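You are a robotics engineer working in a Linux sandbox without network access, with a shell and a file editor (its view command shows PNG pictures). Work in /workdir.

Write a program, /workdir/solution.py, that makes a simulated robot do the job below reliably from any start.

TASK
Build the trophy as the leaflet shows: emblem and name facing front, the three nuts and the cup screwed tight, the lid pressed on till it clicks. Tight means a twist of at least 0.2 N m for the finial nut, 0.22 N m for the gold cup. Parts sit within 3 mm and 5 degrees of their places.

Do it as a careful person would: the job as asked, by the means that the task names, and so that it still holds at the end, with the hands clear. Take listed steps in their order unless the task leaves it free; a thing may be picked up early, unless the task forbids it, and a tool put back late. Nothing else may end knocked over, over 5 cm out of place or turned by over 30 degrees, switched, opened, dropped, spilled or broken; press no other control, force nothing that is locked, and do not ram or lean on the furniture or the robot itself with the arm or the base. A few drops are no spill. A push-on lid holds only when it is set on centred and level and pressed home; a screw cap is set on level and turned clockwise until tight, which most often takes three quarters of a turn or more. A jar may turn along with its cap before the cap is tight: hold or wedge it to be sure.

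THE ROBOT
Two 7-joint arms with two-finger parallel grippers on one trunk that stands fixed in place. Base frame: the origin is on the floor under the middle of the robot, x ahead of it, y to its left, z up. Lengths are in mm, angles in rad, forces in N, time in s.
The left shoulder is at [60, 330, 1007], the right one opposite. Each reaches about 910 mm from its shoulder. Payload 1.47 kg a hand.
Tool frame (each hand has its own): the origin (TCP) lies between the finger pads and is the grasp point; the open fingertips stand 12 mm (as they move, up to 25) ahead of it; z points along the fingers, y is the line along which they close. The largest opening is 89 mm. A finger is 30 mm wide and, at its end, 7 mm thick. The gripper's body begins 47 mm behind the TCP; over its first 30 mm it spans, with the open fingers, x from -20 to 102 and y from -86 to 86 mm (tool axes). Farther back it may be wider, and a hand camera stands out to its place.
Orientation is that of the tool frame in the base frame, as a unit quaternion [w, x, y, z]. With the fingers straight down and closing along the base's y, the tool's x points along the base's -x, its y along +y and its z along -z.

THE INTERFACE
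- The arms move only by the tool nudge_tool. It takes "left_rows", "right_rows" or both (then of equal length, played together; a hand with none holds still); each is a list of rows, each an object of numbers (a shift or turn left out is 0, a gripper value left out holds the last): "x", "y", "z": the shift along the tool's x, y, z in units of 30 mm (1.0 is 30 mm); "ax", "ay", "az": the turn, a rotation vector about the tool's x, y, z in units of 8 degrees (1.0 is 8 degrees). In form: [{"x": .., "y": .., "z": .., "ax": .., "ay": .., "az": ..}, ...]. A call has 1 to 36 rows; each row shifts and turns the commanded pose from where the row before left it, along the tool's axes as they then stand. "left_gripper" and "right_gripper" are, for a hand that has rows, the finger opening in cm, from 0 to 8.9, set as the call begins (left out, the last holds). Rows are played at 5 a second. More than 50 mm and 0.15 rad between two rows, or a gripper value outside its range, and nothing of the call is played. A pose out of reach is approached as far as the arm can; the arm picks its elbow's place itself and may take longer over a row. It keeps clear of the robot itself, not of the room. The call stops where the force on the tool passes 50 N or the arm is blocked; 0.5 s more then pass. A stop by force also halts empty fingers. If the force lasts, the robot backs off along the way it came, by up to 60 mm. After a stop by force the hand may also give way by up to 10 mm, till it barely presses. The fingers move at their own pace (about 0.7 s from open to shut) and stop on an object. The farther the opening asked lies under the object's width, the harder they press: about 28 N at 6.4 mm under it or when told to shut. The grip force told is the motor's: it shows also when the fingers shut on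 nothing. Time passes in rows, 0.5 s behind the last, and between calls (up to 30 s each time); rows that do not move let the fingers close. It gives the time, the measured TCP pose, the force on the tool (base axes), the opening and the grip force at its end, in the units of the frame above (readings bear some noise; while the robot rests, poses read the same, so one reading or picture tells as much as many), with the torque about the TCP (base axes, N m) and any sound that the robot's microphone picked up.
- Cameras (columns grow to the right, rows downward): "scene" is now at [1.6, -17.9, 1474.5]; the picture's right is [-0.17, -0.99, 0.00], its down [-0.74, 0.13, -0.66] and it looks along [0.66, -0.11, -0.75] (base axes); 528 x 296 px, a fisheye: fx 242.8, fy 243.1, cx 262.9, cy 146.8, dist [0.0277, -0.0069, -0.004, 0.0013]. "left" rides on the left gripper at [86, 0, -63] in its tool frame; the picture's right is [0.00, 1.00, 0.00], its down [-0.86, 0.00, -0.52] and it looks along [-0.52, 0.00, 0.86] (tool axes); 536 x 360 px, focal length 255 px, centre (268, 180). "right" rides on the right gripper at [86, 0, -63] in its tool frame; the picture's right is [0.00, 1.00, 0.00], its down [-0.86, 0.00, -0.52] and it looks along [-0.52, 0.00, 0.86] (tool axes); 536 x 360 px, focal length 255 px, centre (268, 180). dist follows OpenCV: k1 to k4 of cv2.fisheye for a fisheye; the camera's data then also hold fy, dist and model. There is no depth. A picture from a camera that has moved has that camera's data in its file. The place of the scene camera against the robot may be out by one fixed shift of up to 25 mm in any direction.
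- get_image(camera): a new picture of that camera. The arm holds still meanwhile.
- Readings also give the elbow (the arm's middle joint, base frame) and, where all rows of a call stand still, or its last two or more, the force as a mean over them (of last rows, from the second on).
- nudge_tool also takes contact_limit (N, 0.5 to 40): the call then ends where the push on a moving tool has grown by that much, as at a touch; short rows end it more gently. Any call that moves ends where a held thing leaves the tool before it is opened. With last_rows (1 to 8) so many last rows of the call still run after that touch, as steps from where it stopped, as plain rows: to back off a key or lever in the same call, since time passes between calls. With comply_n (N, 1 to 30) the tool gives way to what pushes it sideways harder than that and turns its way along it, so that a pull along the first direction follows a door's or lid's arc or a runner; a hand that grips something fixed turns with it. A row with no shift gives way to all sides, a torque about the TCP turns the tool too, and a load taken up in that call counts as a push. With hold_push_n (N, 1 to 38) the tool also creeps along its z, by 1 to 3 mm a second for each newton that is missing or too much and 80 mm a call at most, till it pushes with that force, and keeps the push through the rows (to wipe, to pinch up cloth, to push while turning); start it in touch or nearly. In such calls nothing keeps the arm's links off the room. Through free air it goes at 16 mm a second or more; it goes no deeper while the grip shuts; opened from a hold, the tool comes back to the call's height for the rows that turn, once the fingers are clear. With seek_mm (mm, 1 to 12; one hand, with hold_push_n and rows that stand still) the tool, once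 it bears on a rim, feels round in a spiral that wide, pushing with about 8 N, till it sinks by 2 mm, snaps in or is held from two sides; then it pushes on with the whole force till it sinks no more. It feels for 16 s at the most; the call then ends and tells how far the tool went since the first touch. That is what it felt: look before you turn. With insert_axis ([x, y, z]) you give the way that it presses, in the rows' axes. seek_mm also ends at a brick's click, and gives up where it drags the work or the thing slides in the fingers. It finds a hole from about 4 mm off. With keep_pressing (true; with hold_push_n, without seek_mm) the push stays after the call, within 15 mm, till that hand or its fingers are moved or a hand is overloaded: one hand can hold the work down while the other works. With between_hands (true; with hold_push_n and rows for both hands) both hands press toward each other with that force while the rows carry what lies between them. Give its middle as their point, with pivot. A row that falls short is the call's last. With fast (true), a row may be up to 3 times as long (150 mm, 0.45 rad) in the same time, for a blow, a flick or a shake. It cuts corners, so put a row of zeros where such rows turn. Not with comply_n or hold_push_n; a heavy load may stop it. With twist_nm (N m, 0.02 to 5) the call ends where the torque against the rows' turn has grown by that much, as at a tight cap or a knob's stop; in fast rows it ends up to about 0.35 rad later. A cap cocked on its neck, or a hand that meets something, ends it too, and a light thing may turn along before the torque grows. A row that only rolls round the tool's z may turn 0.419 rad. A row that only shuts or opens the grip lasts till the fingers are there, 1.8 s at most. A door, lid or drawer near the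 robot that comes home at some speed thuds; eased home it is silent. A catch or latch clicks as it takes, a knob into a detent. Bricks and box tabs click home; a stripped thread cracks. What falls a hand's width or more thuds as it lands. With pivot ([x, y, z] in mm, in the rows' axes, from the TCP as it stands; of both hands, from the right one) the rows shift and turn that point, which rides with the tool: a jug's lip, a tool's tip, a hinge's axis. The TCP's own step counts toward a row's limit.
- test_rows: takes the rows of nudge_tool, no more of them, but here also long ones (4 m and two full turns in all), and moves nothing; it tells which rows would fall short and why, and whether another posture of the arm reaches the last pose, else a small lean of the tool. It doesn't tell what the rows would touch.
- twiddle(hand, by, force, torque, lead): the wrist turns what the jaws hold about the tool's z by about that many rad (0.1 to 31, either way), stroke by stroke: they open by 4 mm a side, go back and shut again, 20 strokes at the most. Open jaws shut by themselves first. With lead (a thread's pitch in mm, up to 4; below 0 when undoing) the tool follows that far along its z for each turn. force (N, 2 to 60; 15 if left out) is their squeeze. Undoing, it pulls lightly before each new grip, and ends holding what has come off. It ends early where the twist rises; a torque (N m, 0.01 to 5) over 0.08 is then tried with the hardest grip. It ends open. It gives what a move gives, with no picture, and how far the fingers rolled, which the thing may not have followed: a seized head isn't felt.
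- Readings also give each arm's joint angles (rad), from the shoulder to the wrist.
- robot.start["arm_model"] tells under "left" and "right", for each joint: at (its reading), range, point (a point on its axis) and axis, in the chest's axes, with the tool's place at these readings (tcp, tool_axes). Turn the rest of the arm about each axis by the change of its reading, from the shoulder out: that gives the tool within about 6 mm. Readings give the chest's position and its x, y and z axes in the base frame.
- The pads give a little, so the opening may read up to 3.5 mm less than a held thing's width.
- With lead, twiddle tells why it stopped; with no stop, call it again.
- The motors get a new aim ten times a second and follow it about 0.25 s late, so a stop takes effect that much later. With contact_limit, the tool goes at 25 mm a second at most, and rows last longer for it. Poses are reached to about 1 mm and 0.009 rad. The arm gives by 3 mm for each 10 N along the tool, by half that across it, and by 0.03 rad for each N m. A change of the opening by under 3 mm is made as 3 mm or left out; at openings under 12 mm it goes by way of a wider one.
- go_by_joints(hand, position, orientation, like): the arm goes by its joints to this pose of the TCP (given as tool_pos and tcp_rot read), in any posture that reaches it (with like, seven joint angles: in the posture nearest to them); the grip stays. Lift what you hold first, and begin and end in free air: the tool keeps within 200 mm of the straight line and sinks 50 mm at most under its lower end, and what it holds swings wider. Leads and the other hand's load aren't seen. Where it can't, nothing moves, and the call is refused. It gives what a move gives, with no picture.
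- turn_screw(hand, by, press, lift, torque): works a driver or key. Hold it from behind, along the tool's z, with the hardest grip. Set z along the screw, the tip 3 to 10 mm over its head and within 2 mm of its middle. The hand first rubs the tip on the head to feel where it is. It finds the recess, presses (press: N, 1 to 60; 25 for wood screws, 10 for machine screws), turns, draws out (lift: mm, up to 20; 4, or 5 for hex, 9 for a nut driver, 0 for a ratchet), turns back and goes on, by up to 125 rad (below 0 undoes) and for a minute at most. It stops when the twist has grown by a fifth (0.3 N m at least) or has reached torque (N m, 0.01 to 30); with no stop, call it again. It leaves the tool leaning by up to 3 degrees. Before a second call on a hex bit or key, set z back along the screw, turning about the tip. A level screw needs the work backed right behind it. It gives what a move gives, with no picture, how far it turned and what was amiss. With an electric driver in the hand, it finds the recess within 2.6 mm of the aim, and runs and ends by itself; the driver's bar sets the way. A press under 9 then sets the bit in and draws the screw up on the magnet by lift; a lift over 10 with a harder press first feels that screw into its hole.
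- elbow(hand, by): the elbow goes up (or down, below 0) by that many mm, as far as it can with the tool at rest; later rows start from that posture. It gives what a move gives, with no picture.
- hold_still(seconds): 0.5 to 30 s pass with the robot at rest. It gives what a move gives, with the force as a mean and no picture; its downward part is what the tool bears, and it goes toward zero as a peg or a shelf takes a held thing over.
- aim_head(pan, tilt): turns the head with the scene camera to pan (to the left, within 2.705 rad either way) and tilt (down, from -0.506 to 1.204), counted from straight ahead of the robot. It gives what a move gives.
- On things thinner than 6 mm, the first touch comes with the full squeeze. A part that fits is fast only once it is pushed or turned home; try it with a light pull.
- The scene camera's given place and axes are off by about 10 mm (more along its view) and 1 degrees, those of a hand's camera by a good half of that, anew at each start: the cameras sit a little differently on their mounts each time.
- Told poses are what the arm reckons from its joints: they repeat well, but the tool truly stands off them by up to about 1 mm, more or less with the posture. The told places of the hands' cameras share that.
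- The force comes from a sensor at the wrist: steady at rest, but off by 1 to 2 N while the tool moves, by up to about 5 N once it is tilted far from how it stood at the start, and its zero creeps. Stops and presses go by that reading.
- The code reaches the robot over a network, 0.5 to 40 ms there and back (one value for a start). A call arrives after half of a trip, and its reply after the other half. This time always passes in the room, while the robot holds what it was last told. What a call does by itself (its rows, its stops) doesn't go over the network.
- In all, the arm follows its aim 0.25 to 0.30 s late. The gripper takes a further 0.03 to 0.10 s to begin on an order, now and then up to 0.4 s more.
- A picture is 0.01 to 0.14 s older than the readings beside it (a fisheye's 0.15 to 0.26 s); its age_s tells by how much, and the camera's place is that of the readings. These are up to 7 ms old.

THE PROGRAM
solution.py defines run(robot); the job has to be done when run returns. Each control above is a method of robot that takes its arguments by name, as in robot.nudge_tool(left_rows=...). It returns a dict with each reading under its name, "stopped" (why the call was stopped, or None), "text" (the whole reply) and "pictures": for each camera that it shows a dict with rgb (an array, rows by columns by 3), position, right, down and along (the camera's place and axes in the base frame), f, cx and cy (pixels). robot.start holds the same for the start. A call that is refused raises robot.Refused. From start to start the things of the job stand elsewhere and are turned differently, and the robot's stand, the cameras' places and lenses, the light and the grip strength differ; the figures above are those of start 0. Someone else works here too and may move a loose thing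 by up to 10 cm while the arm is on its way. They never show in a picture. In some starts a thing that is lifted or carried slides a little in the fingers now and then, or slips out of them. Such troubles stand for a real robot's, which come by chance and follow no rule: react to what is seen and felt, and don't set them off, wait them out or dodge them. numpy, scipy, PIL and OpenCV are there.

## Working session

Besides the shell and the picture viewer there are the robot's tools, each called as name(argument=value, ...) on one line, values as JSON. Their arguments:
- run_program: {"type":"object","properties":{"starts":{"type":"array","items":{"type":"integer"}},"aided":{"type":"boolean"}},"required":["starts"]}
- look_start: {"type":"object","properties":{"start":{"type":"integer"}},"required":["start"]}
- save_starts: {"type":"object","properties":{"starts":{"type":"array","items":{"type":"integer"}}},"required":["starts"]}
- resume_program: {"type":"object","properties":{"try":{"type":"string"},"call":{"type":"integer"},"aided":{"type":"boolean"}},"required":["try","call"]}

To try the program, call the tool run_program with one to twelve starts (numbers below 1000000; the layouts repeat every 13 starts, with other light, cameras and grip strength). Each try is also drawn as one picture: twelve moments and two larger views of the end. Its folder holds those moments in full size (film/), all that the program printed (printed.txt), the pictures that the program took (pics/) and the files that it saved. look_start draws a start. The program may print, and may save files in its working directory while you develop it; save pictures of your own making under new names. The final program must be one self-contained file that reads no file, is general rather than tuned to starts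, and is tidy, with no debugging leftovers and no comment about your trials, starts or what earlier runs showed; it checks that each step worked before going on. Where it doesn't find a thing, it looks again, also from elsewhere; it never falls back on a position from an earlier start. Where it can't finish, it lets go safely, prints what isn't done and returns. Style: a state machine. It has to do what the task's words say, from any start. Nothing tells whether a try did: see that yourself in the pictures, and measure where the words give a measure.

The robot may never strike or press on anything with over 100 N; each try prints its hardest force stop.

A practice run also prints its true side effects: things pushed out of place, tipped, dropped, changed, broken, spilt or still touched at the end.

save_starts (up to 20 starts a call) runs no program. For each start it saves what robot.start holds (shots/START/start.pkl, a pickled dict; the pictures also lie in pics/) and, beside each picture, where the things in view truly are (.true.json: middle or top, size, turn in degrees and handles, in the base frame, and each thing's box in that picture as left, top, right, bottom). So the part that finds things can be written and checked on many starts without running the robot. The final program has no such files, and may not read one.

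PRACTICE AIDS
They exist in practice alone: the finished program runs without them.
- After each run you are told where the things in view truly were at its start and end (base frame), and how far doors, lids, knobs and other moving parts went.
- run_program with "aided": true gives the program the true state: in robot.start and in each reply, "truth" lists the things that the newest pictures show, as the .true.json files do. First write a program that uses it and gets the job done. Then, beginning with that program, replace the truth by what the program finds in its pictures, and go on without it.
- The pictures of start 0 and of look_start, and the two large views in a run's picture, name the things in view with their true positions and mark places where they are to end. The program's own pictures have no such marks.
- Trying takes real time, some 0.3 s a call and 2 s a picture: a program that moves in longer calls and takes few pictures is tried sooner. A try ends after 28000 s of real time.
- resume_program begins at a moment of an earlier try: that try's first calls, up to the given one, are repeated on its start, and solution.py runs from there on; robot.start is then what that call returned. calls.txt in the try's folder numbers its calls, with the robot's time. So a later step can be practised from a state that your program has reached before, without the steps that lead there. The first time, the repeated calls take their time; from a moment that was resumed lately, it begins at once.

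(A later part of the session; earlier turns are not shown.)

```bash
cd /workdir && cat src/c_vision.py
```

```text
# ---------------------------------------------------------------- vision

def fingertip(opening):
    """How far the fingertips stand ahead of the TCP: they swing on a parallel linkage."""
    return math.sqrt(55 ** 2 - (opening / 2 - 9) ** 2) - 30


class Mount:
    """The correction to a hand camera's told place, in the camera's own axes."""

    def __init__(self):
        self.pose, self.known = Pose(), False


class View:
    """A hand camera's picture, with the channels in which the parts' edges show."""

    def __init__(self, picture, mount, tool, opening):
        u, _, vt = np.linalg.svd(np.c_[picture['right'], picture['down'], picture['along']])
        self.told, self.mount = Pose(picture['position'], u @ vt), mount
        self.f, self.centre = picture['f'], np.array([picture['cx'], picture['cy']]) - 0.5
        self.tool, self.opening = tool, opening

        rgb = picture['rgb'].astype(np.float32)
        high, low = rgb.max(2), rgb.min(2)
        table = (high - low < 0.25 * high) & (high < 250) & (high > 0.6 * np.percentile(high, 80))
        white = np.median(rgb[table], 0) if table.sum() > 500 else np.full(3, 200, np.float32)
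        rgb = cv2.GaussianBlur(rgb * (200 / white), (0, 0), 0.6)
        r, g, b = rgb.transpose(2, 0, 1)
        light = rgb.max(2)
        yellow = (r + g) / 2 - b
        warmth = yellow / (light + 20)
        green = g - b > 1.08 * (r - b)
        self.masks = {'gold': (warmth > 0.2) & ~green, 'green': (warmth > 0.2) & green,
                      'blue': warmth < -0.14, 'dark': (light < 155) & (abs(warmth) < 0.2)}
        chroma = yellow / np.sqrt(200 * (light + 20))
        self.channels = {'gold': chroma, 'green': chroma, 'blue': -chroma, 'dark': -light / 200}
        self.size = light.shape

    @property
    def camera(self):
        return self.told @ self.mount.pose

    def project(self, points):
        local = self.camera.inverse(points)
        return self.centre + self.f * local[..., :2] / np.maximum(local[..., 2:], 5)

    def on_level(self, pixel, z):
        """Where a pixel's ray meets the height z."""
        camera = self.camera
        ray = camera.R @ np.append((np.asarray(pixel) - self.centre) / self.f, 1)
        return camera.p + ray * (z - camera.p[2]) / min(ray[2], -0.05)

    def draw(self, solids):
        """The pixels that these convex point sets cover."""
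        image = np.zeros(self.size, np.uint8)
        for points in solids:
            hull = cv2.convexHull(np.round(self.project(points) * 16).astype(np.int32))
            cv2.fillConvexPoly(image, hull, 1, shift=4)
        return image > 0

    def fingers(self):
        """The pixels that the fingers may cover."""
        m, half, tip = (1 if self.mount.known else 8), self.opening / 2, fingertip(self.opening)
        return self.draw(self.tool(np.vstack([box((-16 - m, 16 + m), (s * (half - m), s * (half + 8 + m)), [tip + m]),
                                              box((-16 - m, 16 + m), (s * (half - m), s * (half + 20 + m)), [-45])]))
                         for s in (1, -1))

    def fingertips(self):
        """The two fingers' ends as a thing, to be held against the picture."""
        half = self.opening / 2
        solids = [(tint, box((-x, x), (s * (half + y0), s * (half + y1)), zs)) for s in (1, -1)
                  for tint, x, y0, y1, zs in (('dark', 14, 0, 2, (1.1, 30)), ('dark', 16.1, 2, 7, (1.8, 30)),
                                              (None, 16, 2, 13, (15, 60)), (None, 16, -1, 13, (27, 60)))]
        return Thing(Shape('fingertips', solids), self.tool @ Pose(fingertip(self.opening) * Z, turn(X, 180)))

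    def sample(self, image, pixels):
        return ndimage.map_coordinates(image, [pixels[..., 1], pixels[..., 0]], order=1, mode='nearest')

    def contains(self, pixels, margin=3):
        return ((pixels > margin) & (pixels < np.array(self.size[::-1]) - 1 - margin)).all(-1)


class Edges:
    """A thing's outline in one view, each point matched to the nearest edge of its colour."""

    SHRINK = {'gold': 0.8, 'green': 0.8, 'blue': 1.2, 'dark': 0}  # px by which blur draws an edge inward

    def __init__(self, view, thing, hidden, span):
        shape = thing.shape
        pieces = shape.solids + shape.holes
        hulls = [self.hull(view, thing.pose(points)) for _, points in pieces]
        eye = thing.pose.inverse(view.camera.p)
        found = []
        for i, (tint, points) in enumerate(pieces):
            is_hole = i >= len(shape.solids)
            if tint is None or (is_hole and (eye[2] - points[0, 2]) * (points[0, 2] - 0.1) < 0):
                continue
            local, normals = self.along(points, *hulls[i])
            pixels = view.project(thing.pose(local))
            seen = view.contains(pixels) & (view.sample(hidden, pixels) < 0.1)
            for j, (other, solid) in enumerate(shape.solids):
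                covers = solid[:, 2].max() > points[:, 2].max() + 1 or (other == tint and not is_hole)
                if j != i and covers:
                    seen &= ~self.inside(hulls[j][1], pixels, 1.5 if other != tint else 0.5)
            shrunk = pixels[seen] - normals[seen] * (0.6 if is_hole else self.SHRINK[tint])
            offsets, strength = self.search(view, view.channels[tint], shrunk, normals[seen],
                                            min(span, 4) if is_hole else span)
            found.append((local[seen], normals[seen], pixels[seen] + offsets[:, None] * normals[seen],
                          offsets, strength, np.full(seen.sum(), is_hole)))
        self.local, self.normals, self.pixels, self.offsets, self.strength, self.of_hole = map(np.concatenate, zip(*found))
        self.weights = np.clip((self.strength - 0.015) / 0.03, 0, 1)

    @staticmethod
    def hull(view, points):
        pixels = view.project(points)
        order = cv2.convexHull(pixels.astype(np.float32), returnPoints=False, clockwise=False)[:, 0]
        return order, pixels[order]

    @staticmethod
    def along(points, order, corners):
        """Evenly spaced points on a hull, with their outward normals in the picture."""
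        sides = np.roll(corners, -1, 0) - corners
        lengths = np.linalg.norm(sides, axis=1) + 1e-9
        ends = np.cumsum(lengths)
        at = np.linspace(0, ends[-1], int(np.clip(ends[-1] / 2, 12, 160)), endpoint=False)
        k = np.searchsorted(ends, at, side='right')
        share = (1 - (ends[k] - at) / lengths[k])[:, None]
        local = points[order[k]] * (1 - share) + points[np.roll(order, -1)[k]] * share
        return local, sides[k][:, ::-1] * (1, -1) / lengths[k, None]

    @staticmethod
    def inside(corners, pixels, margin):
        sides = np.roll(corners, -1, 0) - corners
        normals = sides[:, ::-1] * (1, -1) / (np.linalg.norm(sides, axis=1)[:, None] + 1e-9)
        return (pixels @ normals.T - (corners * normals).sum(1)).max(1) < margin

    @staticmethod
    def search(view, channel, pixels, normals, span):
        """The steepest fall of the channel along each normal, to a fraction of a pixel."""
        steps = np.arange(-span - 1.5, span + 1.6, 0.5)
        profile = view.sample(channel, pixels[:, None] + normals[:, None] * steps[:, None])
        fall = ndimage.gaussian_filter1d((profile[:, :-2] - profile[:, 2:]), 1, axis=1)
        a, b, c, steps = fall[:, :-2], fall[:, 1:-1], fall[:, 2:], steps[2:-2]
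        peaks = b * ((b >= a) & (b >= c))
        best = np.arange(len(pixels)), (peaks / (1 + (steps / (1.5 * span)) ** 2)).argmax(1)
        fraction = np.clip((a - c)[best] / np.minimum((a - 2 * b + c)[best], -1e-6), -1, 1)
        return steps[best[1]] + 0.25 * fraction, peaks[best]

    def response(self):
        """How much edge lies near the outline."""
        return (np.minimum(self.strength, 0.12) * np.where(self.of_hole, 3, 1)).sum()

    def agreement(self):
        """The share of the visible outline that lies on an edge, and how many points are visible."""
        outer = ~self.of_hole
        return ((abs(self.offsets) < 1.3) & (self.weights > 0.3) & outer).sum() / max(outer.sum(), 1), outer.sum()


def freedom(x=0, y=0, z=0, rx=0, ry=0, rz=0, axes=np.eye(3)):
    """The motions that a fit may give a thing, each scaled by its likely size (mm, degrees)."""
    sizes = np.array([x, y, z, *np.radians([rx, ry, rz])])
    return (np.kron(np.eye(2), axes) * sizes)[:, sizes > 0]


def jacobian(view, points, normals, about):
    """Misfit of outline points across their edges, and its change with a twist about a point."""
    camera = view.camera
    q = camera.inverse(points)
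    slope = np.c_[normals, -(normals * q[:, :2]).sum(1) / q[:, 2]] * (view.f / q[:, 2:]) @ camera.R.T
    return np.c_[slope, np.cross(points - about, slope)]


def fit(views, things, freedoms, spans=(6, 3, 2, 2), covers=(), mount=None):
    """Moves the things (and a camera's mount, if given) till their outlines lie on the views' edges.

    Returns, for each thing, the share of its outline that matches and the number of points seen.
    """
    hidden = [cv2.dilate((v.fingers() | v.draw(covers)).astype(np.float32), np.ones((3, 3))) for v in views]
    starts = np.cumsum([0] + [f.shape[1] for f in freedoms])
    count = starts[-1] + (6 if mount else 0)
    mount_sizes = np.array([4, 4, 4, 0.012, 0.012, 0.012])
    moved = np.zeros(count)
    for span in (*spans, None):
        matches = [(view, i, thing, Edges(view, thing, mask, span or 2)) for view, mask in zip(views, hidden)
                   for i, thing in enumerate(things) if view.contains(view.project(thing.middle), -60)]
        if span is None:
            break
        if mount:
            matches += [(view, None, tips, Edges(view, tips, 0 * hidden[0], 1.5 * span))
                        for view, tips in ((view, view.fingertips()) for view in views)]
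        for _ in range(3):
            H, g = np.eye(count), moved.copy()
            for view, i, thing, edges in matches:
                points = thing.pose(edges.local)
                misfit = ((view.project(points) - edges.pixels) * edges.normals).sum(1)
                J = np.zeros((len(misfit), count))
                if i is not None:
                    J[:, starts[i]:starts[i + 1]] = jacobian(view, points, edges.normals, thing.middle) @ freedoms[i]
                if mount:
                    J[:, -6:] = (-jacobian(view, points, edges.normals, view.camera.p)
                                 @ np.kron(np.eye(2), view.camera.R) * mount_sizes)
                w = edges.weights / (1 + (misfit / (0.3 * span)) ** 2)
                H += J.T @ (J * w[:, None])
                g += J.T @ (w * misfit)
            step = -np.linalg.solve(H, g)
            moved += step
            for i, thing in enumerate(things):
                twist = freedoms[i] @ step[starts[i]:starts[i + 1]]
                thing.pose = thing.pose.twisted(twist[:3], twist[3:], thing.middle)
            if mount:
                twist = step[-6:] * mount_sizes
                mount.pose = mount.pose @ Pose().twisted(twist[:3], twist[3:], np.zeros(3))
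    tally = np.zeros((len(things), 2))
    for _, i, _, edges in matches:
        share, seen = edges.agreement()
        tally[i] += share * seen, seen
    return [(float(good / max(seen, 1)), int(seen)) for good, seen in tally]


def on_table(shape):
    return freedom(x=5, y=5, rz=8 if shape.period else 0)


class Blob:
    """A patch of one tint in a view, to which shapes can be held."""

    def __init__(self, view, pixels, blind):
        self.view, self.pixels, self.blind = view, pixels, blind
        self.area, self.centre = self.measure(pixels)

    @staticmethod
    def measure(pixels):
        m = cv2.moments(pixels.view(np.uint8), True)
        return m['m00'], np.array([m['m10'], m['m01']]) / max(m['m00'], 1)

    def overlap(self, thing):
        """Shared area over joint area, the ratio of the areas, and the centre of the thing's patch."""
        patch = self.view.draw(map(thing.pose, thing.shape.marks)) & ~self.blind
        area, centre = self.measure(patch)
        shared = np.count_nonzero(patch & self.pixels)
        return shared / (area + self.area - shared), area / self.area, centre

    def match(self, shape, table):
        """The shape, standing where it covers this blob best, and how well; None if it doesn't suit."""
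        view, level = self.view, table + np.vstack(shape.marks)[:, 2].mean()
        whole = len(shape.marks) == len(shape.solids)
        foot = view.on_level(self.centre, level) * (1, 1, 0) + table * Z
        best, thing = 0.5 if whole else 0.3, None
        for yaw in range(-90, 90, 15) if shape.period and whole else [0]:
            trial = Thing(shape, upright(foot, yaw))
            _, ratio, centre = self.overlap(trial)
            if not 0.3 < ratio < 3.3:
                break
            trial.pose.p += view.on_level(self.centre, level) - view.on_level(centre, level)
            overlap = self.overlap(trial)[0]
            if overlap > best:
                best, thing = overlap, trial
        if thing is None or coverage(view, thing, self.blind) < 0.55:
            return None
        if not whole:
            hidden = self.blind.astype(np.float32)
            fit([view], [thing], [freedom(x=5, y=5)], spans=(8, 4) if shape is DECK else (3,))
            trials = [Thing(shape, upright(thing.pose.p, yaw - shape.period / 2)) for yaw in range(0, shape.period, 5)]
            thing = max(trials, key=lambda t: Edges(view, t, hidden, 3).response())
        (share, seen), = fit([view], [thing], [on_table(shape)], spans=(7, 4, 2))
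        score = (share + (self.overlap(thing)[0] if whole else coverage(view, thing, self.blind))) / 2
        return (score + (not whole), thing) if seen >= 20 and score > 0.7 else None


def coverage(view, thing, blind):
    """The share of the thing's visible pixels that have one of its tints."""
    tinted = np.any([view.masks[tint] for tint, _ in thing.shape.solids if tint], 0)
    patch = view.draw(thing.pose(points) for tint, points in thing.shape.solids if tint) & ~blind
    return np.count_nonzero(tinted & patch) / max(np.count_nonzero(patch), 1)


def detect(view, shapes, table):
    """What stands on the table in this view, as (score, thing), the best reading of each blob."""
    blind, found = view.fingers(), []
    for tint in {shape.tint for shape in shapes}:
        mask = cv2.morphologyEx((view.masks[tint] & ~blind).view(np.uint8), cv2.MORPH_CLOSE, np.ones((3, 3)))
        for contour in cv2.findContours(mask, cv2.RETR_EXTERNAL, cv2.CHAIN_APPROX_SIMPLE)[0]:
            if cv2.contourArea(contour) < 90:
                continue
            blob = Blob(view, (cv2.drawContours(np.zeros_like(mask), [contour], -1, 1, -1) > 0) & ~blind, blind)
            readings = filter(None, (blob.match(shape, table) for shape in shapes if shape.tint == tint))
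            found += sorted(readings, key=lambda reading: -reading[0])[:1]
    return found


def gather(views, shapes, table):
    """The things that the views show: (thing, {view: where that view alone puts it}), the surest first."""
    groups = []
    sightings = [(score, thing, view) for view in views for score, thing in detect(view, shapes, table)]
    for _, thing, view in sorted(sightings, key=lambda sighting: -sighting[0]):
        for first, places in groups:
            if first.shape is thing.shape and view not in places and flat(first.middle - thing.middle) < 24:
                places[view] = thing.middle
                break
        else:
            groups.append((thing, {view: thing.middle}))
    return groups


def calibrate(views, table):
    """Sets a hand camera's mount so that its views agree. Returns the table's height, None if they don't."""
    mount = views[0].mount
    groups = [group for group in gather(views, KIT, table) if len(group[1]) > 1 and group[0].shape in LANDMARKS]
    if len(groups) < 3:
        return None
    sights = [(view, i, view.project(p)) for i, (_, places) in enumerate(groups) for view, p in places.items()]
    middles = np.array([thing.middle for thing, _ in groups])

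    def misfit(x):
        mount.pose = Pose().twisted(x[:3], x[3:6] / 300, np.zeros(3))
        points = middles + np.c_[x[6:].reshape(-1, 2), np.zeros(len(middles))]
        return np.concatenate([view.project(points[i]) - pixel for view, i, pixel in sights] + [x / 8])

    x = least_squares(misfit, np.zeros(6 + 2 * len(groups)), loss='soft_l1').x
    misfit(x)
    things = [Thing(thing.shape, thing.pose.shifted((*shift, 0))) for (thing, _), shift in zip(groups, x[6:].reshape(-1, 2))]
    scores = fit(views, things, [freedom(x=5, y=5, z=3)] * len(things), spans=(5, 4, 3, 2), mount=mount)
    things = [thing for thing, (share, _) in zip(things, scores) if share > 0.65]
    if len(things) < 3:
        return None
    mount.known = True
    table = np.median([thing.pose.p[2] for thing in things])
    for thing in things:
        thing.pose.p[2] = table
    fit(views, things, [freedom(x=5, y=5)] * len(things), spans=(2, 2), mount=mount)
    return table


def survey(views, shapes, table):
    """The things on which the views agree, the best first; none of them overlap."""
    rated = []
    for thing, places in gather(views, shapes, table):
        fit(list(places), [thing], [on_table(thing.shape)], spans=(3, 2))
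        (share, _), = fit(views, [thing], [on_table(thing.shape)], spans=(2,))
        if share > 0.5:
            rated.append((share + 0.05 * min(len(places), 4) + (thing.shape in (BASE, DECK)), thing))
    things = []
    for _, thing in sorted(rated, key=lambda pair: -pair[0]):
        if all(flat(thing.middle - other.middle) > (70 if other.shape in (BASE, DECK) else 20) for other in things):
            things.append(thing)
    return things
```

```bash
cd /workdir && cat src/d_arm.py my/dev.py my/build.sh my/x2.py
```

```text
# ---------------------------------------------------------------- the arms

class Trouble(Exception):
    """A step went wrong, in a way that a fresh look and another try may mend."""


def pointing(azimuth, tilt=0):
    """Tool axes: fingers down, the camera toward the azimuth, the fingertips swung toward it by the tilt."""
    return turn(Z, azimuth) @ turn(Y, -tilt) @ np.diag([1.0, -1, -1])


def azimuth_of(pose):
    return wrap(bearing(pose.R[:, 1]) + 90)


def between(a, b, share):
    """A pose on the way from a to b; the wrist never rolls through the back, where its joint ends."""
    first, last = azimuth_of(a), azimuth_of(b)
    A, B = turn(Z, -first) @ a.R, turn(Z, -last) @ b.R
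    rest = A @ Rotation.from_rotvec(share * rotvec(A.T @ B)).as_matrix()
    return Pose(a.p + share * (b.p - a.p), turn(Z, first + share * (last - first)) @ rest)


def hand_boxes(opening):
    """The hand as boxes in the tool's frame (middles, half sizes); y counts as its absolute value."""
    half, tip = opening / 2, fingertip(opening)
    spans = np.array([[(-16, 16), (half, half + 8), (tip - 15, tip)],
                      [(-16, 16), (half, half + 14), (tip - 38, tip - 15)],
                      [(-16, 16), (half, half + 26), (tip - 52, tip - 38)],
                      [(-16, 16), (half, half + 38), (tip - 60, tip - 52)],
                      [(-15, 15), (half, half + 50), (tip - 100, tip - 60)],
                      [(-20, 20), (-53, 53), (-77, -47)],
                      [(20, 106), (-16, 16), (-100, -47)],
                      [(-40, 40), (-53, 53), (-260, -77)]])
    return spans.mean(2), np.diff(spans, axis=2)[..., 0] / 2


def clearance(tool, opening, points):
    """The least distance from the hand to the points."""
    local = tool.inverse(points)
    local = local[(abs(local[:, :2]) < 135).all(1) & (local[:, 2] < 55)]
    local[:, 1] = abs(local[:, 1])
    middles, halves = hand_boxes(opening)
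    beyond = abs(local[:, None] - middles) - halves
    distances = np.linalg.norm(np.maximum(beyond, 0), axis=2) + np.minimum(beyond.max(2), 0)
    return distances.min(initial=25)


class Arm:
    """One arm: its readings, the pose it was last told, its camera and what it holds."""

    POSTURE = [0, -0.2, 0, 2.0, 0, 1.2, 0]

    def __init__(self, robot, name):
        self.robot, self.name, self.side = robot, name, 1 if name == 'left' else -1
        self.shoulder = np.array([60, 330 * self.side, 1007])
        self.rest = Pose((440, 330 * self.side, 1040), pointing(0))
        self.mount = Mount()
        self.load = None  # the held thing, with its pose in the tool's frame
        self.read(robot.start)
        self.aim = self.pose

    def read(self, reply):
        w, x, y, z = reply[self.name + '_tcp_rot']
        self.pose = Pose(reply[self.name + '_tool_pos'], Rotation.from_quat([x, y, z, w]).as_matrix())
        self.opening, self.joints = reply[self.name + '_width'], reply[self.name + '_joint angles']
        self.force, self.moment = np.array(reply[self.name + '_force']), np.array(reply[self.name + '_moment'])
        self.stopped, self.text = reply['stopped'], reply['text']

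    def look(self):
        return View(self.robot.get_image(camera=self.name)['pictures'][self.name], self.mount, self.pose, self.opening)

    def slack(self, pose):
        """How far (mm) a pose lies inside the arm's reach, with the wrist kept bent the usual way."""
        along, out = pose.R[:, 2], (pose.p - self.shoulder) * (1, 1, 0)
        across = out - (out @ along) * along
        wrist = pose.p - 246.6 * along - 76 * across / np.linalg.norm(across) - self.shoulder
        span = np.linalg.norm(wrist)
        drop = math.acos(np.clip((351.2 ** 2 + span ** 2 - 297.6 ** 2) / (2 * 351.2 * span), -1, 1))
        drop += math.radians(12.75) - math.atan2(wrist[2], flat(wrist))
        under = -math.sin(drop) * wrist * (1, 1, 0) / flat(wrist) - math.cos(drop) * Z
        return min(638 - span, 3 * (math.degrees(math.asin(along @ under)) - 8))

    def radial(self, point):
        return bearing(point - self.shoulder)

    def play(self, poses, grip=None, **options):
        """Plays one row for each pose; says whether all were played."""
        for first in range(0, len(poses), 36):
            rows = []
            for pose in poses[first:first + 36]:
                step = self.aim.inverse @ pose
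                values = (*step.p / 30, *rotvec(step.R) / math.radians(8))
                rows.append(dict(zip(('x', 'y', 'z', 'ax', 'ay', 'az'), map(float, values))))
                self.aim = pose
            if grip is not None:
                options[self.name + '_gripper'] = float(np.clip(grip, 0, 89)) / 10
            self.read(self.robot.nudge_tool(**{self.name + '_rows': rows}, **options))
            off = np.linalg.norm(self.pose.p - self.aim.p) + 100 * np.linalg.norm(rotvec(self.aim.R.T @ self.pose.R))
            if self.stopped or off > 12 or 'hold_push_n' in options:
                self.aim = self.pose
                return not self.stopped and (off <= 12 or 'hold_push_n' in options)
        return True

    def line(self, goal, step, start=None):
        """Poses from the start to the goal, at most a step (mm) apart."""
        start = start or self.aim
        swing = abs(azimuth_of(goal) - azimuth_of(start))
        bend = math.degrees(np.linalg.norm(rotvec(between(start, goal, 0.01).R.T @ start.R))) * 100
        count = math.ceil(max(np.linalg.norm(goal.p - start.p) / step, max(swing, bend) / 7.5, 1))
        return [between(start, goal, (i + 1) / count) for i in range(count)]

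    def move(self, *goals, step=30, grip=None):
        """Goes through free air, by straight lines."""
        poses = []
        for goal in goals:
            poses += self.line(goal, step, poses[-1] if poses else None)
        if not self.play(poses, grip):
            raise Trouble(f'the {self.name} arm was stopped on its way: {self.stopped or "out of reach"}')
        self.aim = between(self.aim, self.pose, 0.3)

    def settle(self, goal, within=0.6):
        """Goes to a pose nearby and takes out what the joints' friction leaves over."""
        self.move(goal, step=12)
        for _ in range(3):
            miss, skew = goal.p - self.pose.p, rotvec(goal.R @ self.pose.R.T)
            if flat(miss) < within and np.linalg.norm(skew) < 0.01:
                break
            self.play([self.aim.twisted(0.7 * miss, 0.5 * skew, self.aim.p)])

    def lower(self, by, force, step=2.5):
        """Goes straight down till it has gone so far or meets the force; says whether it met it."""
        return not self.play(self.line(self.aim.shifted(-by * Z), step), contact_limit=force)

        self.play([self.aim], opening)

    def go_by_joints(self, pose):
        x, y, z, w = map(float, Rotation.from_matrix(pose.R).as_quat())
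        self.read(self.robot.go_by_joints(hand=self.name, position=pose.p.tolist(), orientation=[w, x, y, z],
                                          like=self.POSTURE))
        self.aim = self.pose


# ---------------------------------------------------------------- development only
import pickle, os
class Logged:
    def __init__(s, robot, n=0):
        s._r = robot; s.n = n; s.start = robot.start; s.Refused = robot.Refused; s.last = {}; s.f = open('log.txt', 'a')
    def note(s, *a): print(*a, file=s.f, flush=True)
    def __getattr__(s, name):
        def call(**kw):
            r = getattr(s._r, name)(**kw); s.n += 1
            if name == 'get_image':
                pickle.dump((r['pictures'][kw['camera']], None, s.last), open('p%04d_%s.pkl' % (s.n, kw['camera']), 'wb')); s.note(s.n, 'picture', kw['camera'])
            elif 'left_tool_pos' in r:
                s.last = {k: v for k, v in r.items() if k != 'pictures'}
                h = kw.get('hand') or ('left' if 'left_rows' in kw else 'right')
                o = {k: (len(v) if k.endswith('rows') else v if isinstance(v, (bool, str)) else np.round(v, 2).tolist()) for k, v in kw.items() if k not in ('hand', 'orientation', 'like')}
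                s.note(s.n, name[:5], h[0], ' '.join('%s=%s' % (k.replace(h + '_', ''), v) for k, v in o.items()), '->', r[h + '_tool_pos'], 'F', r[h + '_force'], 'Mz', r[h + '_moment'][2], 'w', r[h + '_width'], 'j6', r[h + '_joint angles'][5], 't', r['t'], r['stopped'] or '', '|', words(r))
            return r
        return call
def words(r):
    import re
    return ' '.join(l for l in r['text'].split('\n') if not re.match(r'(\w+ joints allow a turn about the tool.s z of|\w+_mean force|t|left_\w+|right_\w+|left_joint angles|right_joint angles|chest \w+|head pan, tilt):', l))[:400]
#!/bin/sh
cd /workdir; cat src/a_geom.py src/b_parts.py src/c_vision.py src/d_arm.py "$@" > solution.py; python3 -c "import ast;ast.parse(open('/workdir/solution.py').read())"

def grasp_pose(part, az, tilt, width, low, back=4):
    R = pointing(az, tilt); t = fingertip(width)
    edge = part.p + Z * (low + (16 - back) * math.sin(math.radians(tilt)))
    return Pose(edge - R @ (-back, 0, t), R)
def over(a, g, top, grip=None):
    top = max(a.aim.p[2], top)
    a.move(Pose((*a.aim.p[:2], top), a.aim.R), Pose((*g.p[:2], top), g.R), g, grip=grip)
def pick(a, r, thing, az, tilt, width, low, back=4, extra=22):
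    for _ in range(3):
        g = grasp_pose(thing.pose, az, tilt, width, low, back)
        over(a, g.shifted(55 * Z), 920, width + extra)
        v = a.look(); p0 = thing.pose.p.copy(); sc = fit([v], [thing], [on_table(thing.shape)])
        r.note('relook', thing.shape.name, sc, (thing.pose.p - p0).round(2), thing.pose.yaw)
        if sc[0][0] > .5: break
        a.move(a.aim.shifted(70 * Z), grip=89)
        thing.pose = min((t for _, t in detect(a.look(), [thing.shape], 740)), key=lambda t: flat(t.pose.p - p0)).pose
    g = grasp_pose(thing.pose, az, tilt, width, low, back)
    a.settle(g.shifted(8 * Z)); a.lower(8, 6, 4)
    a.set_grip(max(width - 8, 0))
    a.load = Thing(thing.shape, a.pose.inverse @ thing.pose)
    if thing.shape is FULL_HOLDER: a.load = Thing(PLATE, a.pose.inverse @ thing.pose.shifted(6 * Z))
    if thing.shape in (FULL_HOLDER, MEDALLION):
        a.load.pose = a.pose.inverse @ upright((a.pose @ a.load.pose).p, wrap(azimuth_of(a.pose) + 90, 180))
    a.move(a.aim.shifted(40 * Z), step=15)
def inhand(a, r):
    v = a.look(); t = Thing(a.load.shape, a.pose @ a.load.pose)
    sc = fit([v], [t], [freedom(x=2, y=1, z=.1, ry=.5, rz=3 if t.shape is DECK else 0, axes=a.pose.R)], spans=(8, 4, 2))
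    new = a.pose.inverse @ t.pose
    r.note('in hand', t.shape.name, sc, (new.p - a.load.pose.p).round(2), np.degrees(rotvec(new.R @ a.load.pose.R.T)).round(1), new.p.round(2))
    a.load.pose = new
    return v
def put(a, r, xy, az):
    R = turn(Z, az - azimuth_of(a.aim)) @ a.aim.R
    g = Pose(np.array([*xy, 740]) - R @ a.load.pose.p, R)
    over(a, g.shifted(5 * Z), 880); a.lower(8, 4, 1.5)
    a.set_grip(a.opening + 14); a.move(a.aim.shifted(80 * Z)); a.load = None
def tool_for(a, part, az=None):
    g = part @ a.load.pose.inverse
    if az is not None: g = Pose(part.p, turn(Z, az - azimuth_of(g)) @ part.R) @ a.load.pose.inverse
    return g
def insert(a, r, base, local, gap, depth, az=None, top=960, force=8):
    """hover gap+12 over the seat, go down by depth past the mouth"""
    over(a, tool_for(a, base.pose @ Pose(local), az).shifted((gap + 14) * Z), top)
    v = inhand(a, r); b = Thing(BASE, base.pose); sc = fit([v], [b], [on_table(BASE)], spans=(3, 2), covers=[a.pose(s) for s in a.load.solids])
    r.note('base seen', sc, (b.pose.p - base.pose.p).round(2), round(b.pose.yaw - base.pose.yaw, 2))
    g = tool_for(a, base.pose @ Pose(local), az).shifted((gap + 3) * Z); a.settle(g); r.note('miss', (a.pose.p - g.p).round(2))
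    hit = a.lower(9, 5, 1.5)
    if hit:
        r.note('HIT at', (a.pose @ a.load.pose).p[2] - 740 - local[2])
        a.play([a.aim], hold_push_n=8, seek_mm=4, insert_axis=(a.aim.R.T @ -Z).tolist())
    rest = (a.pose @ a.load.pose).p[2] - (740 + local[2] + gap - depth)
    if rest > 0: a.lower(rest, force, 3)
    r.note('ends', ((a.pose @ a.load.pose).p - base.pose(local)).round(2))
def release(a, by=12, up=60):
    a.set_grip(a.opening + by); a.move(a.aim.shifted(up * Z), step=15); a.load = None
def save(r, T, arms, name): pickle.dump((r.n, [(t.shape.name, t.pose.p, t.pose.R) for t in T], [(a.mount.pose.p, a.mount.pose.R) for a in arms]), open(name + '.pkl', 'wb'))
def restore(robot, f):
    n, TT, MM = pickle.load(open(f, 'rb')); r = Logged(robot, n); arms = Arm(r, 'left'), Arm(r, 'right')
    for a, m in zip(arms, MM): a.mount.pose = Pose(*m); a.mount.known = True
    return r, arms, [Thing({k.name: k for k in KIT}[k], Pose(p, R)) for k, p, R in TT]
def near(T, sh, xy): return min((t for t in T if t.shape is sh), key=lambda t: flat(t.pose.p[:2] - xy))
```

```bash
cd /workdir && for f in my/x3.py my/x4.py my/x5.py my/x7.py my/x8.py my/x9.py my/vt.py my/vs.py my/pv.py; do echo "#### $f"; cat $f; done; ls runs; nproc; free -g
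```

```text
#### my/x3.py
def run(robot):
    r = Logged(robot); L, Rr = arms = Arm(r, 'left'), Arm(r, 'right'); V = []
    for a in arms: a.go_by_joints(a.rest)
    for a in arms:
        vs = []
        for p, az, th in [([690,400,1010],5,22),([720,140,1010],-15,25),([640,230,930],-85,12),([640,260,930],70,12),([780,280,930],0,34),([690,300,930],0,0)]:
            a.move(Pose([p[0], p[1] * a.side, p[2]], pointing(az * a.side, th)), step=45); vs.append(a.look())
        a.move(a.rest, step=45); r.note(calibrate(vs, 740)); V += vs
    T = survey(V, KIT, 740)
    t = near(T, RING, (610, 43)); pick(L, r, t, -27, 12, 35, 1.5); inhand(L, r); put(L, r, (595, 330), 0); t.pose.p[:2] = 595, 330; L.move(L.rest)
    t = near(T, NUT, (596, -123)); pick(Rr, r, t, 60, 0, 26, 2, 0); inhand(Rr, r); put(Rr, r, (600, -440), 0); t.pose.p[:2] = 600, -440
    base = near(T, BASE, (745, -25)); a = Rr
    g = Pose(base.pose((SLOT_X, 0, SLAB_TOP + 1 + fingertip(15))), pointing(-90))
    over(a, g.shifted(25 * Z), 930, 30); a.settle(g.shifted(10 * Z)); a.lower(10, 6, 3); a.set_grip(5)
    d = np.array([632, -60, 740]) - base.pose.p
    a.play(a.line(a.aim.shifted(d), 6))
    a.set_grip(30); a.aim = a.pose; a.move(a.aim.shifted(130 * Z), grip=30); base.pose.p += d * .96
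    v = a.look(); r.note('base', fit([v], [base], [on_table(BASE)], spans=(14, 8, 4, 2)), base.pose.p, base.pose.yaw)
    a.move(a.rest); a = L
    a.move(Pose((650, -20, 930), pointing(-30, 18)), step=45, grip=89); v = a.look(); r.note('base', fit([v], [base], [on_table(BASE)], spans=(6, 4, 2)), base.pose.p, base.pose.yaw)
    save(r, T, arms, 's1')
    t = near(T, FULL_HOLDER, (0, 0)); pick(a, r, t, t.pose.yaw - 90, 0, 4, 22, 0)
    insert(a, r, base, (SLOT_X, 0, SLAB_TOP), 7.5, 10, top=900); release(a, 10, 110); a.look()
    t = near(T, MEDALLION, (0, 0)); pick(a, r, t, t.pose.yaw, 12, 42, 26, 0); inhand(a, r); put(a, r, (670, 310), 0); t.pose = upright((670, 310, 740))
    pick(a, r, t, -90, 0, 9, 41, 0); insert(a, r, base, (0, 0, SLAB_TOP), 7.5, 10, top=960); release(a, 10, 90); a.look()
    save(r, T, arms, 's2')
    for xy, rod in (((735, 105), 0), ((643, 120), 1), ((604, 177), 2)):
        pick(a, r, near(T, RING, xy), -20, 14, 35, 1.5); insert(a, r, base, RODS[rod] + SLAB_TOP * Z, 112, 60, -30, 930); release(a, 10, 80); a.look()
    for sh, xy, rod in ((GREEN_COLUMN, (768, 261), 0), (BLUE_COLUMN, (742, 160), 1), (BLUE_COLUMN, (805, 133), 2)):
        pick(a, r, near(T, sh, xy), -15, 20, 26, 44); insert(a, r, base, RODS[rod] + (SLAB_TOP + 12) * Z, 100, 103, -30, 980); release(a, 10, 80); a.look()
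    for xy, rod in (((687, 255), 0), ((590, 259), 1), ((595, 330), 2)):
        pick(a, r, near(T, RING, xy), -10, 14, 35, 1.5); insert(a, r, base, RODS[rod] + (SLAB_TOP + 82) * Z, 30, 33, -30, 930); release(a, 10, 60); a.look()
    a.move(a.rest); save(r, T, arms, 's3')
#### my/x4.py
def run(robot):
    r, arms, T = restore(robot, '/workdir/runs/012_start0/s3.pkl'); L, a = arms
    base = near(T, BASE, (0, 0))
    for p, az, th in (((640, -70, 960), 25, 18), ((620, -100, 960), 70, 18)):
        a.move(Pose(p, pointing(az, th)), step=45, grip=89); v = a.look(); b = Thing(BASE, base.pose)
        r.note('base', fit([v], [b], [on_table(BASE)], spans=(6, 4, 2)), b.pose.p, b.pose.yaw)
    base.pose = b.pose
    t = near(T, DECK, (0, 0)); r.note('deck', t.pose.p, t.pose.yaw)
    pick(a, r, t, 10, 14, 35, 11, 4); inhand(a, r)
    seat = base.pose @ Pose((0, 0, SLAB_TOP + 94))
    over(a, tool_for(a, seat).shifted(32 * Z), 960)
    v = inhand(a, r)
    g = tool_for(a, seat).shifted(21 * Z); a.settle(g); r.note('miss', (a.pose.p - g.p).round(2), np.degrees(rotvec(g.R @ a.pose.R.T)).round(2)); a.look()
    hit = a.lower(26, 6, 1.5); r.note('ends', ((a.pose @ a.load.pose).p - seat.p).round(2)); a.look()
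    release(a, 10, 70); a.look()
    save(r, T, arms, 's4')
#### my/x5.py
def run(robot):
    r, arms, T = restore(robot, '/workdir/runs/013_start0/s4.pkl'); L, a = arms
    base = near(T, BASE, (0, 0))
    def onto(xy, rod, az):
        pick(a, r, near(T, NUT, xy), -100, 0, 26, 2, 0); inhand(a, r)
        seat = base.pose @ Pose(RODS[rod] + ROD_TOP * Z)
        over(a, tool_for(a, seat, az).shifted(14 * Z), 950); inhand(a, r)
        g = tool_for(a, seat, az).shifted(3 * Z); a.settle(g); r.note('miss', (a.pose.p - g.p).round(2))
        a.lower(14, 4, 1); r.note('ends', ((a.pose @ a.load.pose).p - seat.p).round(2)); a.look()
    onto((594, -182), 1, 0)
    for _ in range(2):
        a.read(r.twiddle(hand='right', by=12, force=25, torque=0.3, lead=1.5)); a.aim = a.pose; a.look()
        print(a.text)
    a.move(a.aim.shifted(70 * Z), grip=50); a.look()
    onto((592, -243), 2, -60)
    for k in range(8):
        poses = [Pose(a.aim.p, turn(Z, -15 * (i + 1)) @ a.aim.R) for i in range(4)]
        if k == 0: poses = poses
        a.play(poses, twist_nm=0.3, hold_push_n=4); r.note('z', (a.pose @ a.load.pose).p[2] - 740, a.moment)
        if a.stopped: break
        a.set_grip(36); a.play([Pose(a.aim.p, turn(Z, 20 * (i + 1)) @ a.aim.R) for i in range(3)]); a.set_grip(15)
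    print(a.text); a.look()
    a.set_grip(40); a.move(a.aim.shifted(70 * Z), grip=50); a.look()
    save(r, T, arms, 's5')
#### my/x7.py
def spin(a, deg, sink=0, wait=0, grip=None, rise=0, **o):
    n = math.ceil(abs(deg) / 23.5); s = a.aim
    poses = [s] * wait + [Pose(s.p - sink * (i + 1) / n * Z, turn(Z, deg * (i + 1) / n) @ s.R) for i in range(n)]
    return a.play(poses, grip, **o)
def run(robot):
    r, arms, T = restore(robot, '/workdir/runs/013_start0/s4.pkl'); L, a = arms
    base = near(T, BASE, (0, 0))
    pick(a, r, near(T, STEM, (612, -295)), -40, 8, 31, 1.5, 3); inhand(a, r)
    insert(a, r, base, (0, 0, 147.5), 43.5, 46, 10, 990); release(a, 10, 70); a.look()
    pick(a, r, near(T, COLLAR, (675, -383)), -20, 8, 30, 1.5, 3); inhand(a, r)
    insert(a, r, base, (0, 0, 173.3), 17.7, 20, 10, 990); release(a, 10, 50); a.look()
    t = near(T, CUP, (862, -428)); az = t.pose.yaw - 58
    tilt = next(k for k in range(20, 50, 2) if a.slack(grasp_pose(t.pose, az, k, 61, 44, 6).shifted(55 * Z)) > 5)
    r.note('cup', tilt, clearance(grasp_pose(t.pose, az, tilt, 61, 44, 6), 80, t.skin))
    pick(a, r, t, az, tilt, 61, 44, 6, 19); inhand(a, r)
    yaw = (a.pose @ a.load.pose).yaw + (-70 - az); put(a, r, (680, -490), -70); t.pose = upright((680, -490, 740), yaw)
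    pick(a, r, t, yaw + 90, 0, 61, 46, 0, 19); inhand(a, r)
    seat = base.pose @ Pose(191 * Z)
    over(a, tool_for(a, seat, 170).shifted(14 * Z), 1030); inhand(a, r)
    g = tool_for(a, seat, 170).shifted(3 * Z); a.settle(g); r.note('miss', (a.pose.p - g.p).round(2), a.joints)
    a.lower(14, 4, 1); r.note('ends', ((a.pose @ a.load.pose).p - seat.p).round(2)); a.look()
    a.play([a.aim.shifted(-Z)]); spin(a, -280, 1.0); r.note(a.joints)
    s = a.aim; a.play([s.shifted(3 * Z)]); r.note('pull'); a.play([s.shifted(Z)])
    for k in range(12):
        s = a.aim; up = s.shifted(22 * Z)
        a.play([s, s, s, up] + [Pose(up.p, turn(Z, 22.5 * (i + 1)) @ s.R) for i in range(8)] + [Pose(s.p, turn(Z, 180) @ s.R)], 78)
        if not spin(a, -180, 0.625, 3, 40, twist_nm=0.3): break
    r.note(azimuth_of(a.pose), a.moment, ((a.pose @ a.load.pose).p - seat.p).round(2), a.joints)
    for k in range(3):
        spin(a, -1.5); r.note(azimuth_of(a.pose), a.moment)
        if a.moment[2] > .4: break
    a.set_grip(80); a.move(a.aim.shifted(30 * Z)); a.look(); a.load = None
    t = near(T, LID, (746, -378)); pick(a, r, t, -5, 8, 14.6, 19, 2); inhand(a, r)
    seat = base.pose @ Pose((183 + 66 - 4.8) * Z)
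    over(a, tool_for(a, seat, 20).shifted(20 * Z), 1050); inhand(a, r)
    g = tool_for(a, seat, 20).shifted(8 * Z); a.settle(g); r.note('miss', (a.pose.p - g.p).round(2), a.joints)
    a.lower(14, 5, 1); r.note('ends', ((a.pose @ a.load.pose).p - seat.p).round(2)); a.look()
    for k in range(9):
        a.play([a.aim.shifted(-2 * Z)]); r.note('press', ((a.pose @ a.load.pose).p - seat.p).round(2))
        if 'click' in a.text or a.force[2] > 38: break
    a.look(); a.play([a.pose.shifted(a.aim.p - a.pose.p + 2 * (k + 1) * Z)]); a.set_grip(40); a.move(a.aim.shifted(30 * Z)); a.look()
    save(r, T, arms, 's7')
#### my/x8.py
def spin(a, deg, sink=0, wait=0, grip=None, per=23.5, **o):
    n = math.ceil(abs(deg) / per); s = a.aim
    poses = [s] * wait + [Pose(s.p - sink * (i + 1) / n * Z, turn(Z, deg * (i + 1) / n) @ s.R) for i in range(n)]
    return a.play(poses, grip, **o)
def run(robot):
    r, arms, T = restore(robot, '/workdir/runs/015_start0/s5.pkl'); L, a = arms
    base = near(T, BASE, (0, 0)); base.pose.p[:2] = 636.3, -51.8
    a.move(a.aim.shifted(10 * Z))
    g = Pose(base.pose(RODS[1] + (136 + 3 + fingertip(26)) * Z), pointing(20))
    over(a, g.shifted(30 * Z), 960, 34); spin(a, 145); a.move(a.aim.shifted(-30 * Z), step=12)
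    for k in range(6):
        ok = spin(a, -290, 1.0, 3, 0, twist_nm=0.1); r.note(a.joints, azimuth_of(a.pose))
        if not ok: break
        spin(a, 290, 0, 3, 34)
    for d in [-1.5] * 8 + [1.0] * 6:
        if d < 0 and a.moment[2] > 0.42: continue
        spin(a, d); r.note('   az %.2f Mz %.3f' % (azimuth_of(a.pose), a.moment[2]))
    a.set_grip(36)
    a.read(r.twiddle(hand='right', by=2, force=25, torque=0.32, lead=1.25)); a.aim = a.pose
    a.set_grip(0)
    for d in [1.0] * 7:
        spin(a, d); r.note('   az %.2f Mz %.3f' % (azimuth_of(a.pose), a.moment[2]))
    a.set_grip(40); a.move(a.aim.shifted(70 * Z))
#### my/x9.py
def spin(a, deg, sink=0, wait=0, grip=None, per=23.5, **o):
    n = math.ceil(abs(deg) / per); s = a.aim
    poses = [s] * wait + [Pose(s.p - sink * (i + 1) / n * Z, turn(Z, deg * (i + 1) / n) @ s.R) for i in range(n)]
    return a.play(poses, grip, **o)
def run(robot):
    r, arms, T = restore(robot, '/workdir/runs/013_start0/s4.pkl'); L, a = arms
    base = near(T, BASE, (0, 0)); deck = Thing(DECK, base.pose @ Pose(123 * Z))
    cov = deck.solids + [base.pose(lathe((18, 29), (18, 123), at=rod)) for rod in RODS]
    for p, az, th in (((640, -70, 990), 25, 18), ((620, -100, 990), 70, 18), ((660, -130, 985), -30, 10), ((620, -130, 985), -90, 0), ((590, -110, 985), -120, 0), ((600, -40, 985), 110, 0), ((700, -60, 985), 10, 15), ((560, -200, 950), 60, 25)):
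        a.move(Pose(p, pointing(az, th)), step=45, grip=89); v = a.look(); b = Thing(BASE, base.pose); d = Thing(DECK, deck.pose)
        r.note('base', fit([v], [b], [on_table(BASE)], spans=(4, 3, 2), covers=cov), b.pose.p.round(2), round(b.pose.yaw, 2), 'deck', fit([v], [d], [on_table(DECK)], spans=(4, 3, 2)), d.pose.p.round(2), round(d.pose.yaw, 2))
    a.move(a.aim.shifted((0, -100, 0)))
    pick(a, r, near(T, NUT, (600, -440)), 0, 0, 26, 3, 0); inhand(a, r)
    base.pose.p[:2] = 636.1, -52.0
    seat = base.pose @ Pose(RODS[0] + ROD_TOP * Z)
    over(a, tool_for(a, seat, 100).shifted(10 * Z), 925); r.note(a.joints, a.slack(a.pose))
    for off, az in (((0, 3.5), 100), ((-2.5, 0), 30), ((0, -1.6), 165), ((0, 0), -20)):
        spin(a, az - azimuth_of(a.aim))
        g = tool_for(a, seat, az).shifted((*off, 3)); a.settle(g); r.note('TRY', off, 'miss', (a.pose.p - g.p).round(2), a.force); f0 = a.force[2]
        a.lower(9, 4, 1); r.note('ends', ((a.pose @ a.load.pose).p - seat.p).round(2)); total = 0
        for d in (45, 70):
            a.play([a.aim.shifted(-1.5 * Z)]); spin(a, -d, d / 288); total += d; r.note('at', ((a.pose @ a.load.pose).p - seat.p).round(2))
            a.play([a.aim.shifted(5.5 * Z)]); held = a.force[2] < f0 - 2; r.note('pull', held, ((a.pose @ a.load.pose).p - seat.p).round(2))
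            if held: break
            a.play([a.aim.shifted(-4 * Z)])
        if held: a.play([a.aim.shifted(-2 * Z)]); spin(a, total + 25, -1)
        a.play([a.aim.shifted(7 * Z)]); r.note('free?', a.force, ((a.pose @ a.load.pose).p - seat.p).round(2)); inhand(a, r)
        if a.force[2] < f0 - 2: break
#### my/vt.py
import sys,glob,pickle,json,time
for f in ('a_geom','b_parts','c_vision'): exec(compile(open(f'/workdir/src/{f}.py').read(),f,'exec'))
def q2R(q): return Rotation.from_quat([q[1],q[2],q[3],q[0]]).as_matrix()
def load(f,mount,h):
    p,t,r=pickle.load(open(f,'rb')); v=View(p,mount,Pose(r[h+'_tool_pos'],q2R(r[h+'_tcp_rot'])),r[h+'_width']); v.rgb=p['rgb']; return v
def truth(s):
    tr={}
    for f in glob.glob(f'/workdir/shots/{s%13}/pics/*.true.json'):
        for o in json.load(open(f))['things']: tr[(o['name'],tuple(o['centre']))]=o
    return list(tr.values())
def overlay(v,things,sc=1,crop=None,label=None):
    im=cv2.resize(v.rgb[...,::-1],None,fx=sc,fy=sc,interpolation=cv2.INTER_CUBIC); hid=v.fingers().astype(np.float32)
    for k,t in enumerate(things):
        e=Edges(v,t,hid,2); P=v.project(t.pose(e.local))
        for p,o,w in zip(P,e.offsets,e.weights):
            cv2.circle(im,tuple(np.round((p+.5)*sc-.5).astype(int)),0 if sc<2.5 else 1,(0,0,255) if abs(o)<1.3 and w>.3 else (255,0,255),-1)
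        if label: cv2.putText(im,label[k],tuple((v.project(t.middle)*sc+(8,-8)).astype(int)),0,0.38,(0,0,200),1)
    if crop is not None:
        c=(np.clip(v.project(crop[0]),0,(535,359))*sc).astype(int); im=cv2.getRectSubPix(im,(crop[1],crop[1]),(float(c[0]),float(c[1])))
    return im
def grid(ims,cols):
    ims=list(ims)
    while len(ims)%cols: ims.append(ims[0]*0)
    return np.vstack([np.hstack(ims[i:i+cols]) for i in range(0,len(ims),cols)])
if __name__=='__main__':
    s=int(sys.argv[1]); ims=[]
    for h in ('left','right'):
        m=Mount()
        for i in range(6):
            v=load(f'/workdir/runs/010_start{s}/{h[0]}{i:02d}.pkl',m,h); t0=time.time(); F=detect(v,list(KIT),740); print(round(time.time()-t0,1),end=' ')
            ims.append(overlay(v,[t for _,t in F],label=['%s %d'%(t.shape.name[:6],100*q) for q,t in F]))
    cv2.imwrite('/workdir/my/v.png',grid(ims,3))
#### my/vs.py
from vt import *
from collections import Counter
def one(s):
    out=[]; VV=[]; tz=[]
    for h in ('left','right'):
        m=Mount(); V=[load(f'/workdir/runs/010_start{s}/{h[0]}{i:02d}.pkl',m,h) for i in range(6)]
        z=calibrate(V,740); tz.append(z); VV.append(V)
        out.append('%s z=%.2f %s %s'%(h[0],z,m.pose.p.round(1),np.degrees(rotvec(m.pose.R)).round(2)))
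    table=np.mean(tz); T=survey(VV[0]+VV[1],KIT,table)
    c=Counter(t.shape for t in T); out.append('wrong counts '+str({k.name:c[k] for k in KIT if c[k]!=KIT[k]}))
    tr=truth(s); E=[]
    for o in tr:
        d=[t.middle[:2]-o['centre'][:2] for t in T]; k=np.argmin([flat(x) for x in d]); E.append(d[k])
        if flat(d[k])>1.5: out.append('  off %s %s %s'%(o['name'],T[k].shape.name,d[k].round(1)))
    out.append('  mean err %s'%np.median(E,0).round(2))
    for t in T:
        if t.shape in (BASE,DECK,CUP,MEDALLION,FULL_HOLDER): out[-1]+=' | %s %s %.1f'%(t.shape.name[:4],t.pose.p[:2].round(1),t.pose.yaw)
    rec=Counter(); tot=Counter(); fp=[]
    for vi,v in enumerate(VV[0]+VV[1]):
        F=[t for _,t in detect(v,KIT,table)]; fing=v.fingers()
        for t in T:
            P=v.project(t.pose(t.shape.points))
            if not v.contains(P).all() or (v.draw(t.solids)&fing).any(): continue
            tot[t.shape.name]+=1
            if not any(f.shape is t.shape and flat(f.middle-t.middle)<3 and abs(wrap(f.pose.yaw-t.pose.yaw,t.shape.period or 1))<6 for f in F): rec[t.shape.name[:8]+'@%d'%vi]+=1
        fp+=[f.shape.name[:8]+'@%d'%vi for f in F if not any(f.shape is t.shape and flat(f.middle-t.middle)<5 for t in T)]
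    out.append('  missed %s of %d; false %s'%(list(rec),sum(tot.values()),fp))
    return '%d '%s+' '.join(out[:3])+'\n'+'\n'.join(out[3:])
if __name__=='__main__':
    from multiprocessing import Pool
    cv2.setNumThreads(1)
    for r in Pool(2).imap(one,[int(a) for a in sys.argv[1:]] or [0,1,2,3,4,5,6,8,9,11]): print(r,flush=True)
#### my/pv.py
import sys,glob,pickle,cv2,numpy as np
# usage: pv.py run scale cols n...
run,sc,cols=sys.argv[1],float(sys.argv[2]),int(sys.argv[3]); ims=[]
for n in sys.argv[4:]:
    f=glob.glob(f'/workdir/runs/{run}*/p{int(n):04d}_*.pkl')[0]
    im=cv2.resize(pickle.load(open(f,'rb'))[0]['rgb'][...,::-1],None,fx=sc,fy=sc,interpolation=cv2.INTER_AREA if sc<1 else cv2.INTER_CUBIC); cv2.putText(im,n,(4,16),0,0.5,(0,0,255),1); ims.append(im)
while len(ims)%cols: ims.append(ims[0]*0)
cv2.imwrite('/workdir/my/v.png',np.vstack([np.hstack(ims[i:i+cols]) for i in range(0,len(ims),cols)]))
002_start1
003_start0
004_start0
005_start0
006_start0
007_start0
008_start0
009_start0
010_start0
010_start1
010_start11
010_start2
010_start3
010_start4
010_start5
010_start6
010_start8
010_start9
011_start0
012_start0
013_start0
014_start0
015_start0
016_start0
017_start0
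018_start0
019_start0
020_start0
021_start0
022_start0
2
               total        used        free      shared  buff/cache   available
Mem:               3           0           3           0           0           3
Swap:              0           0           0
```

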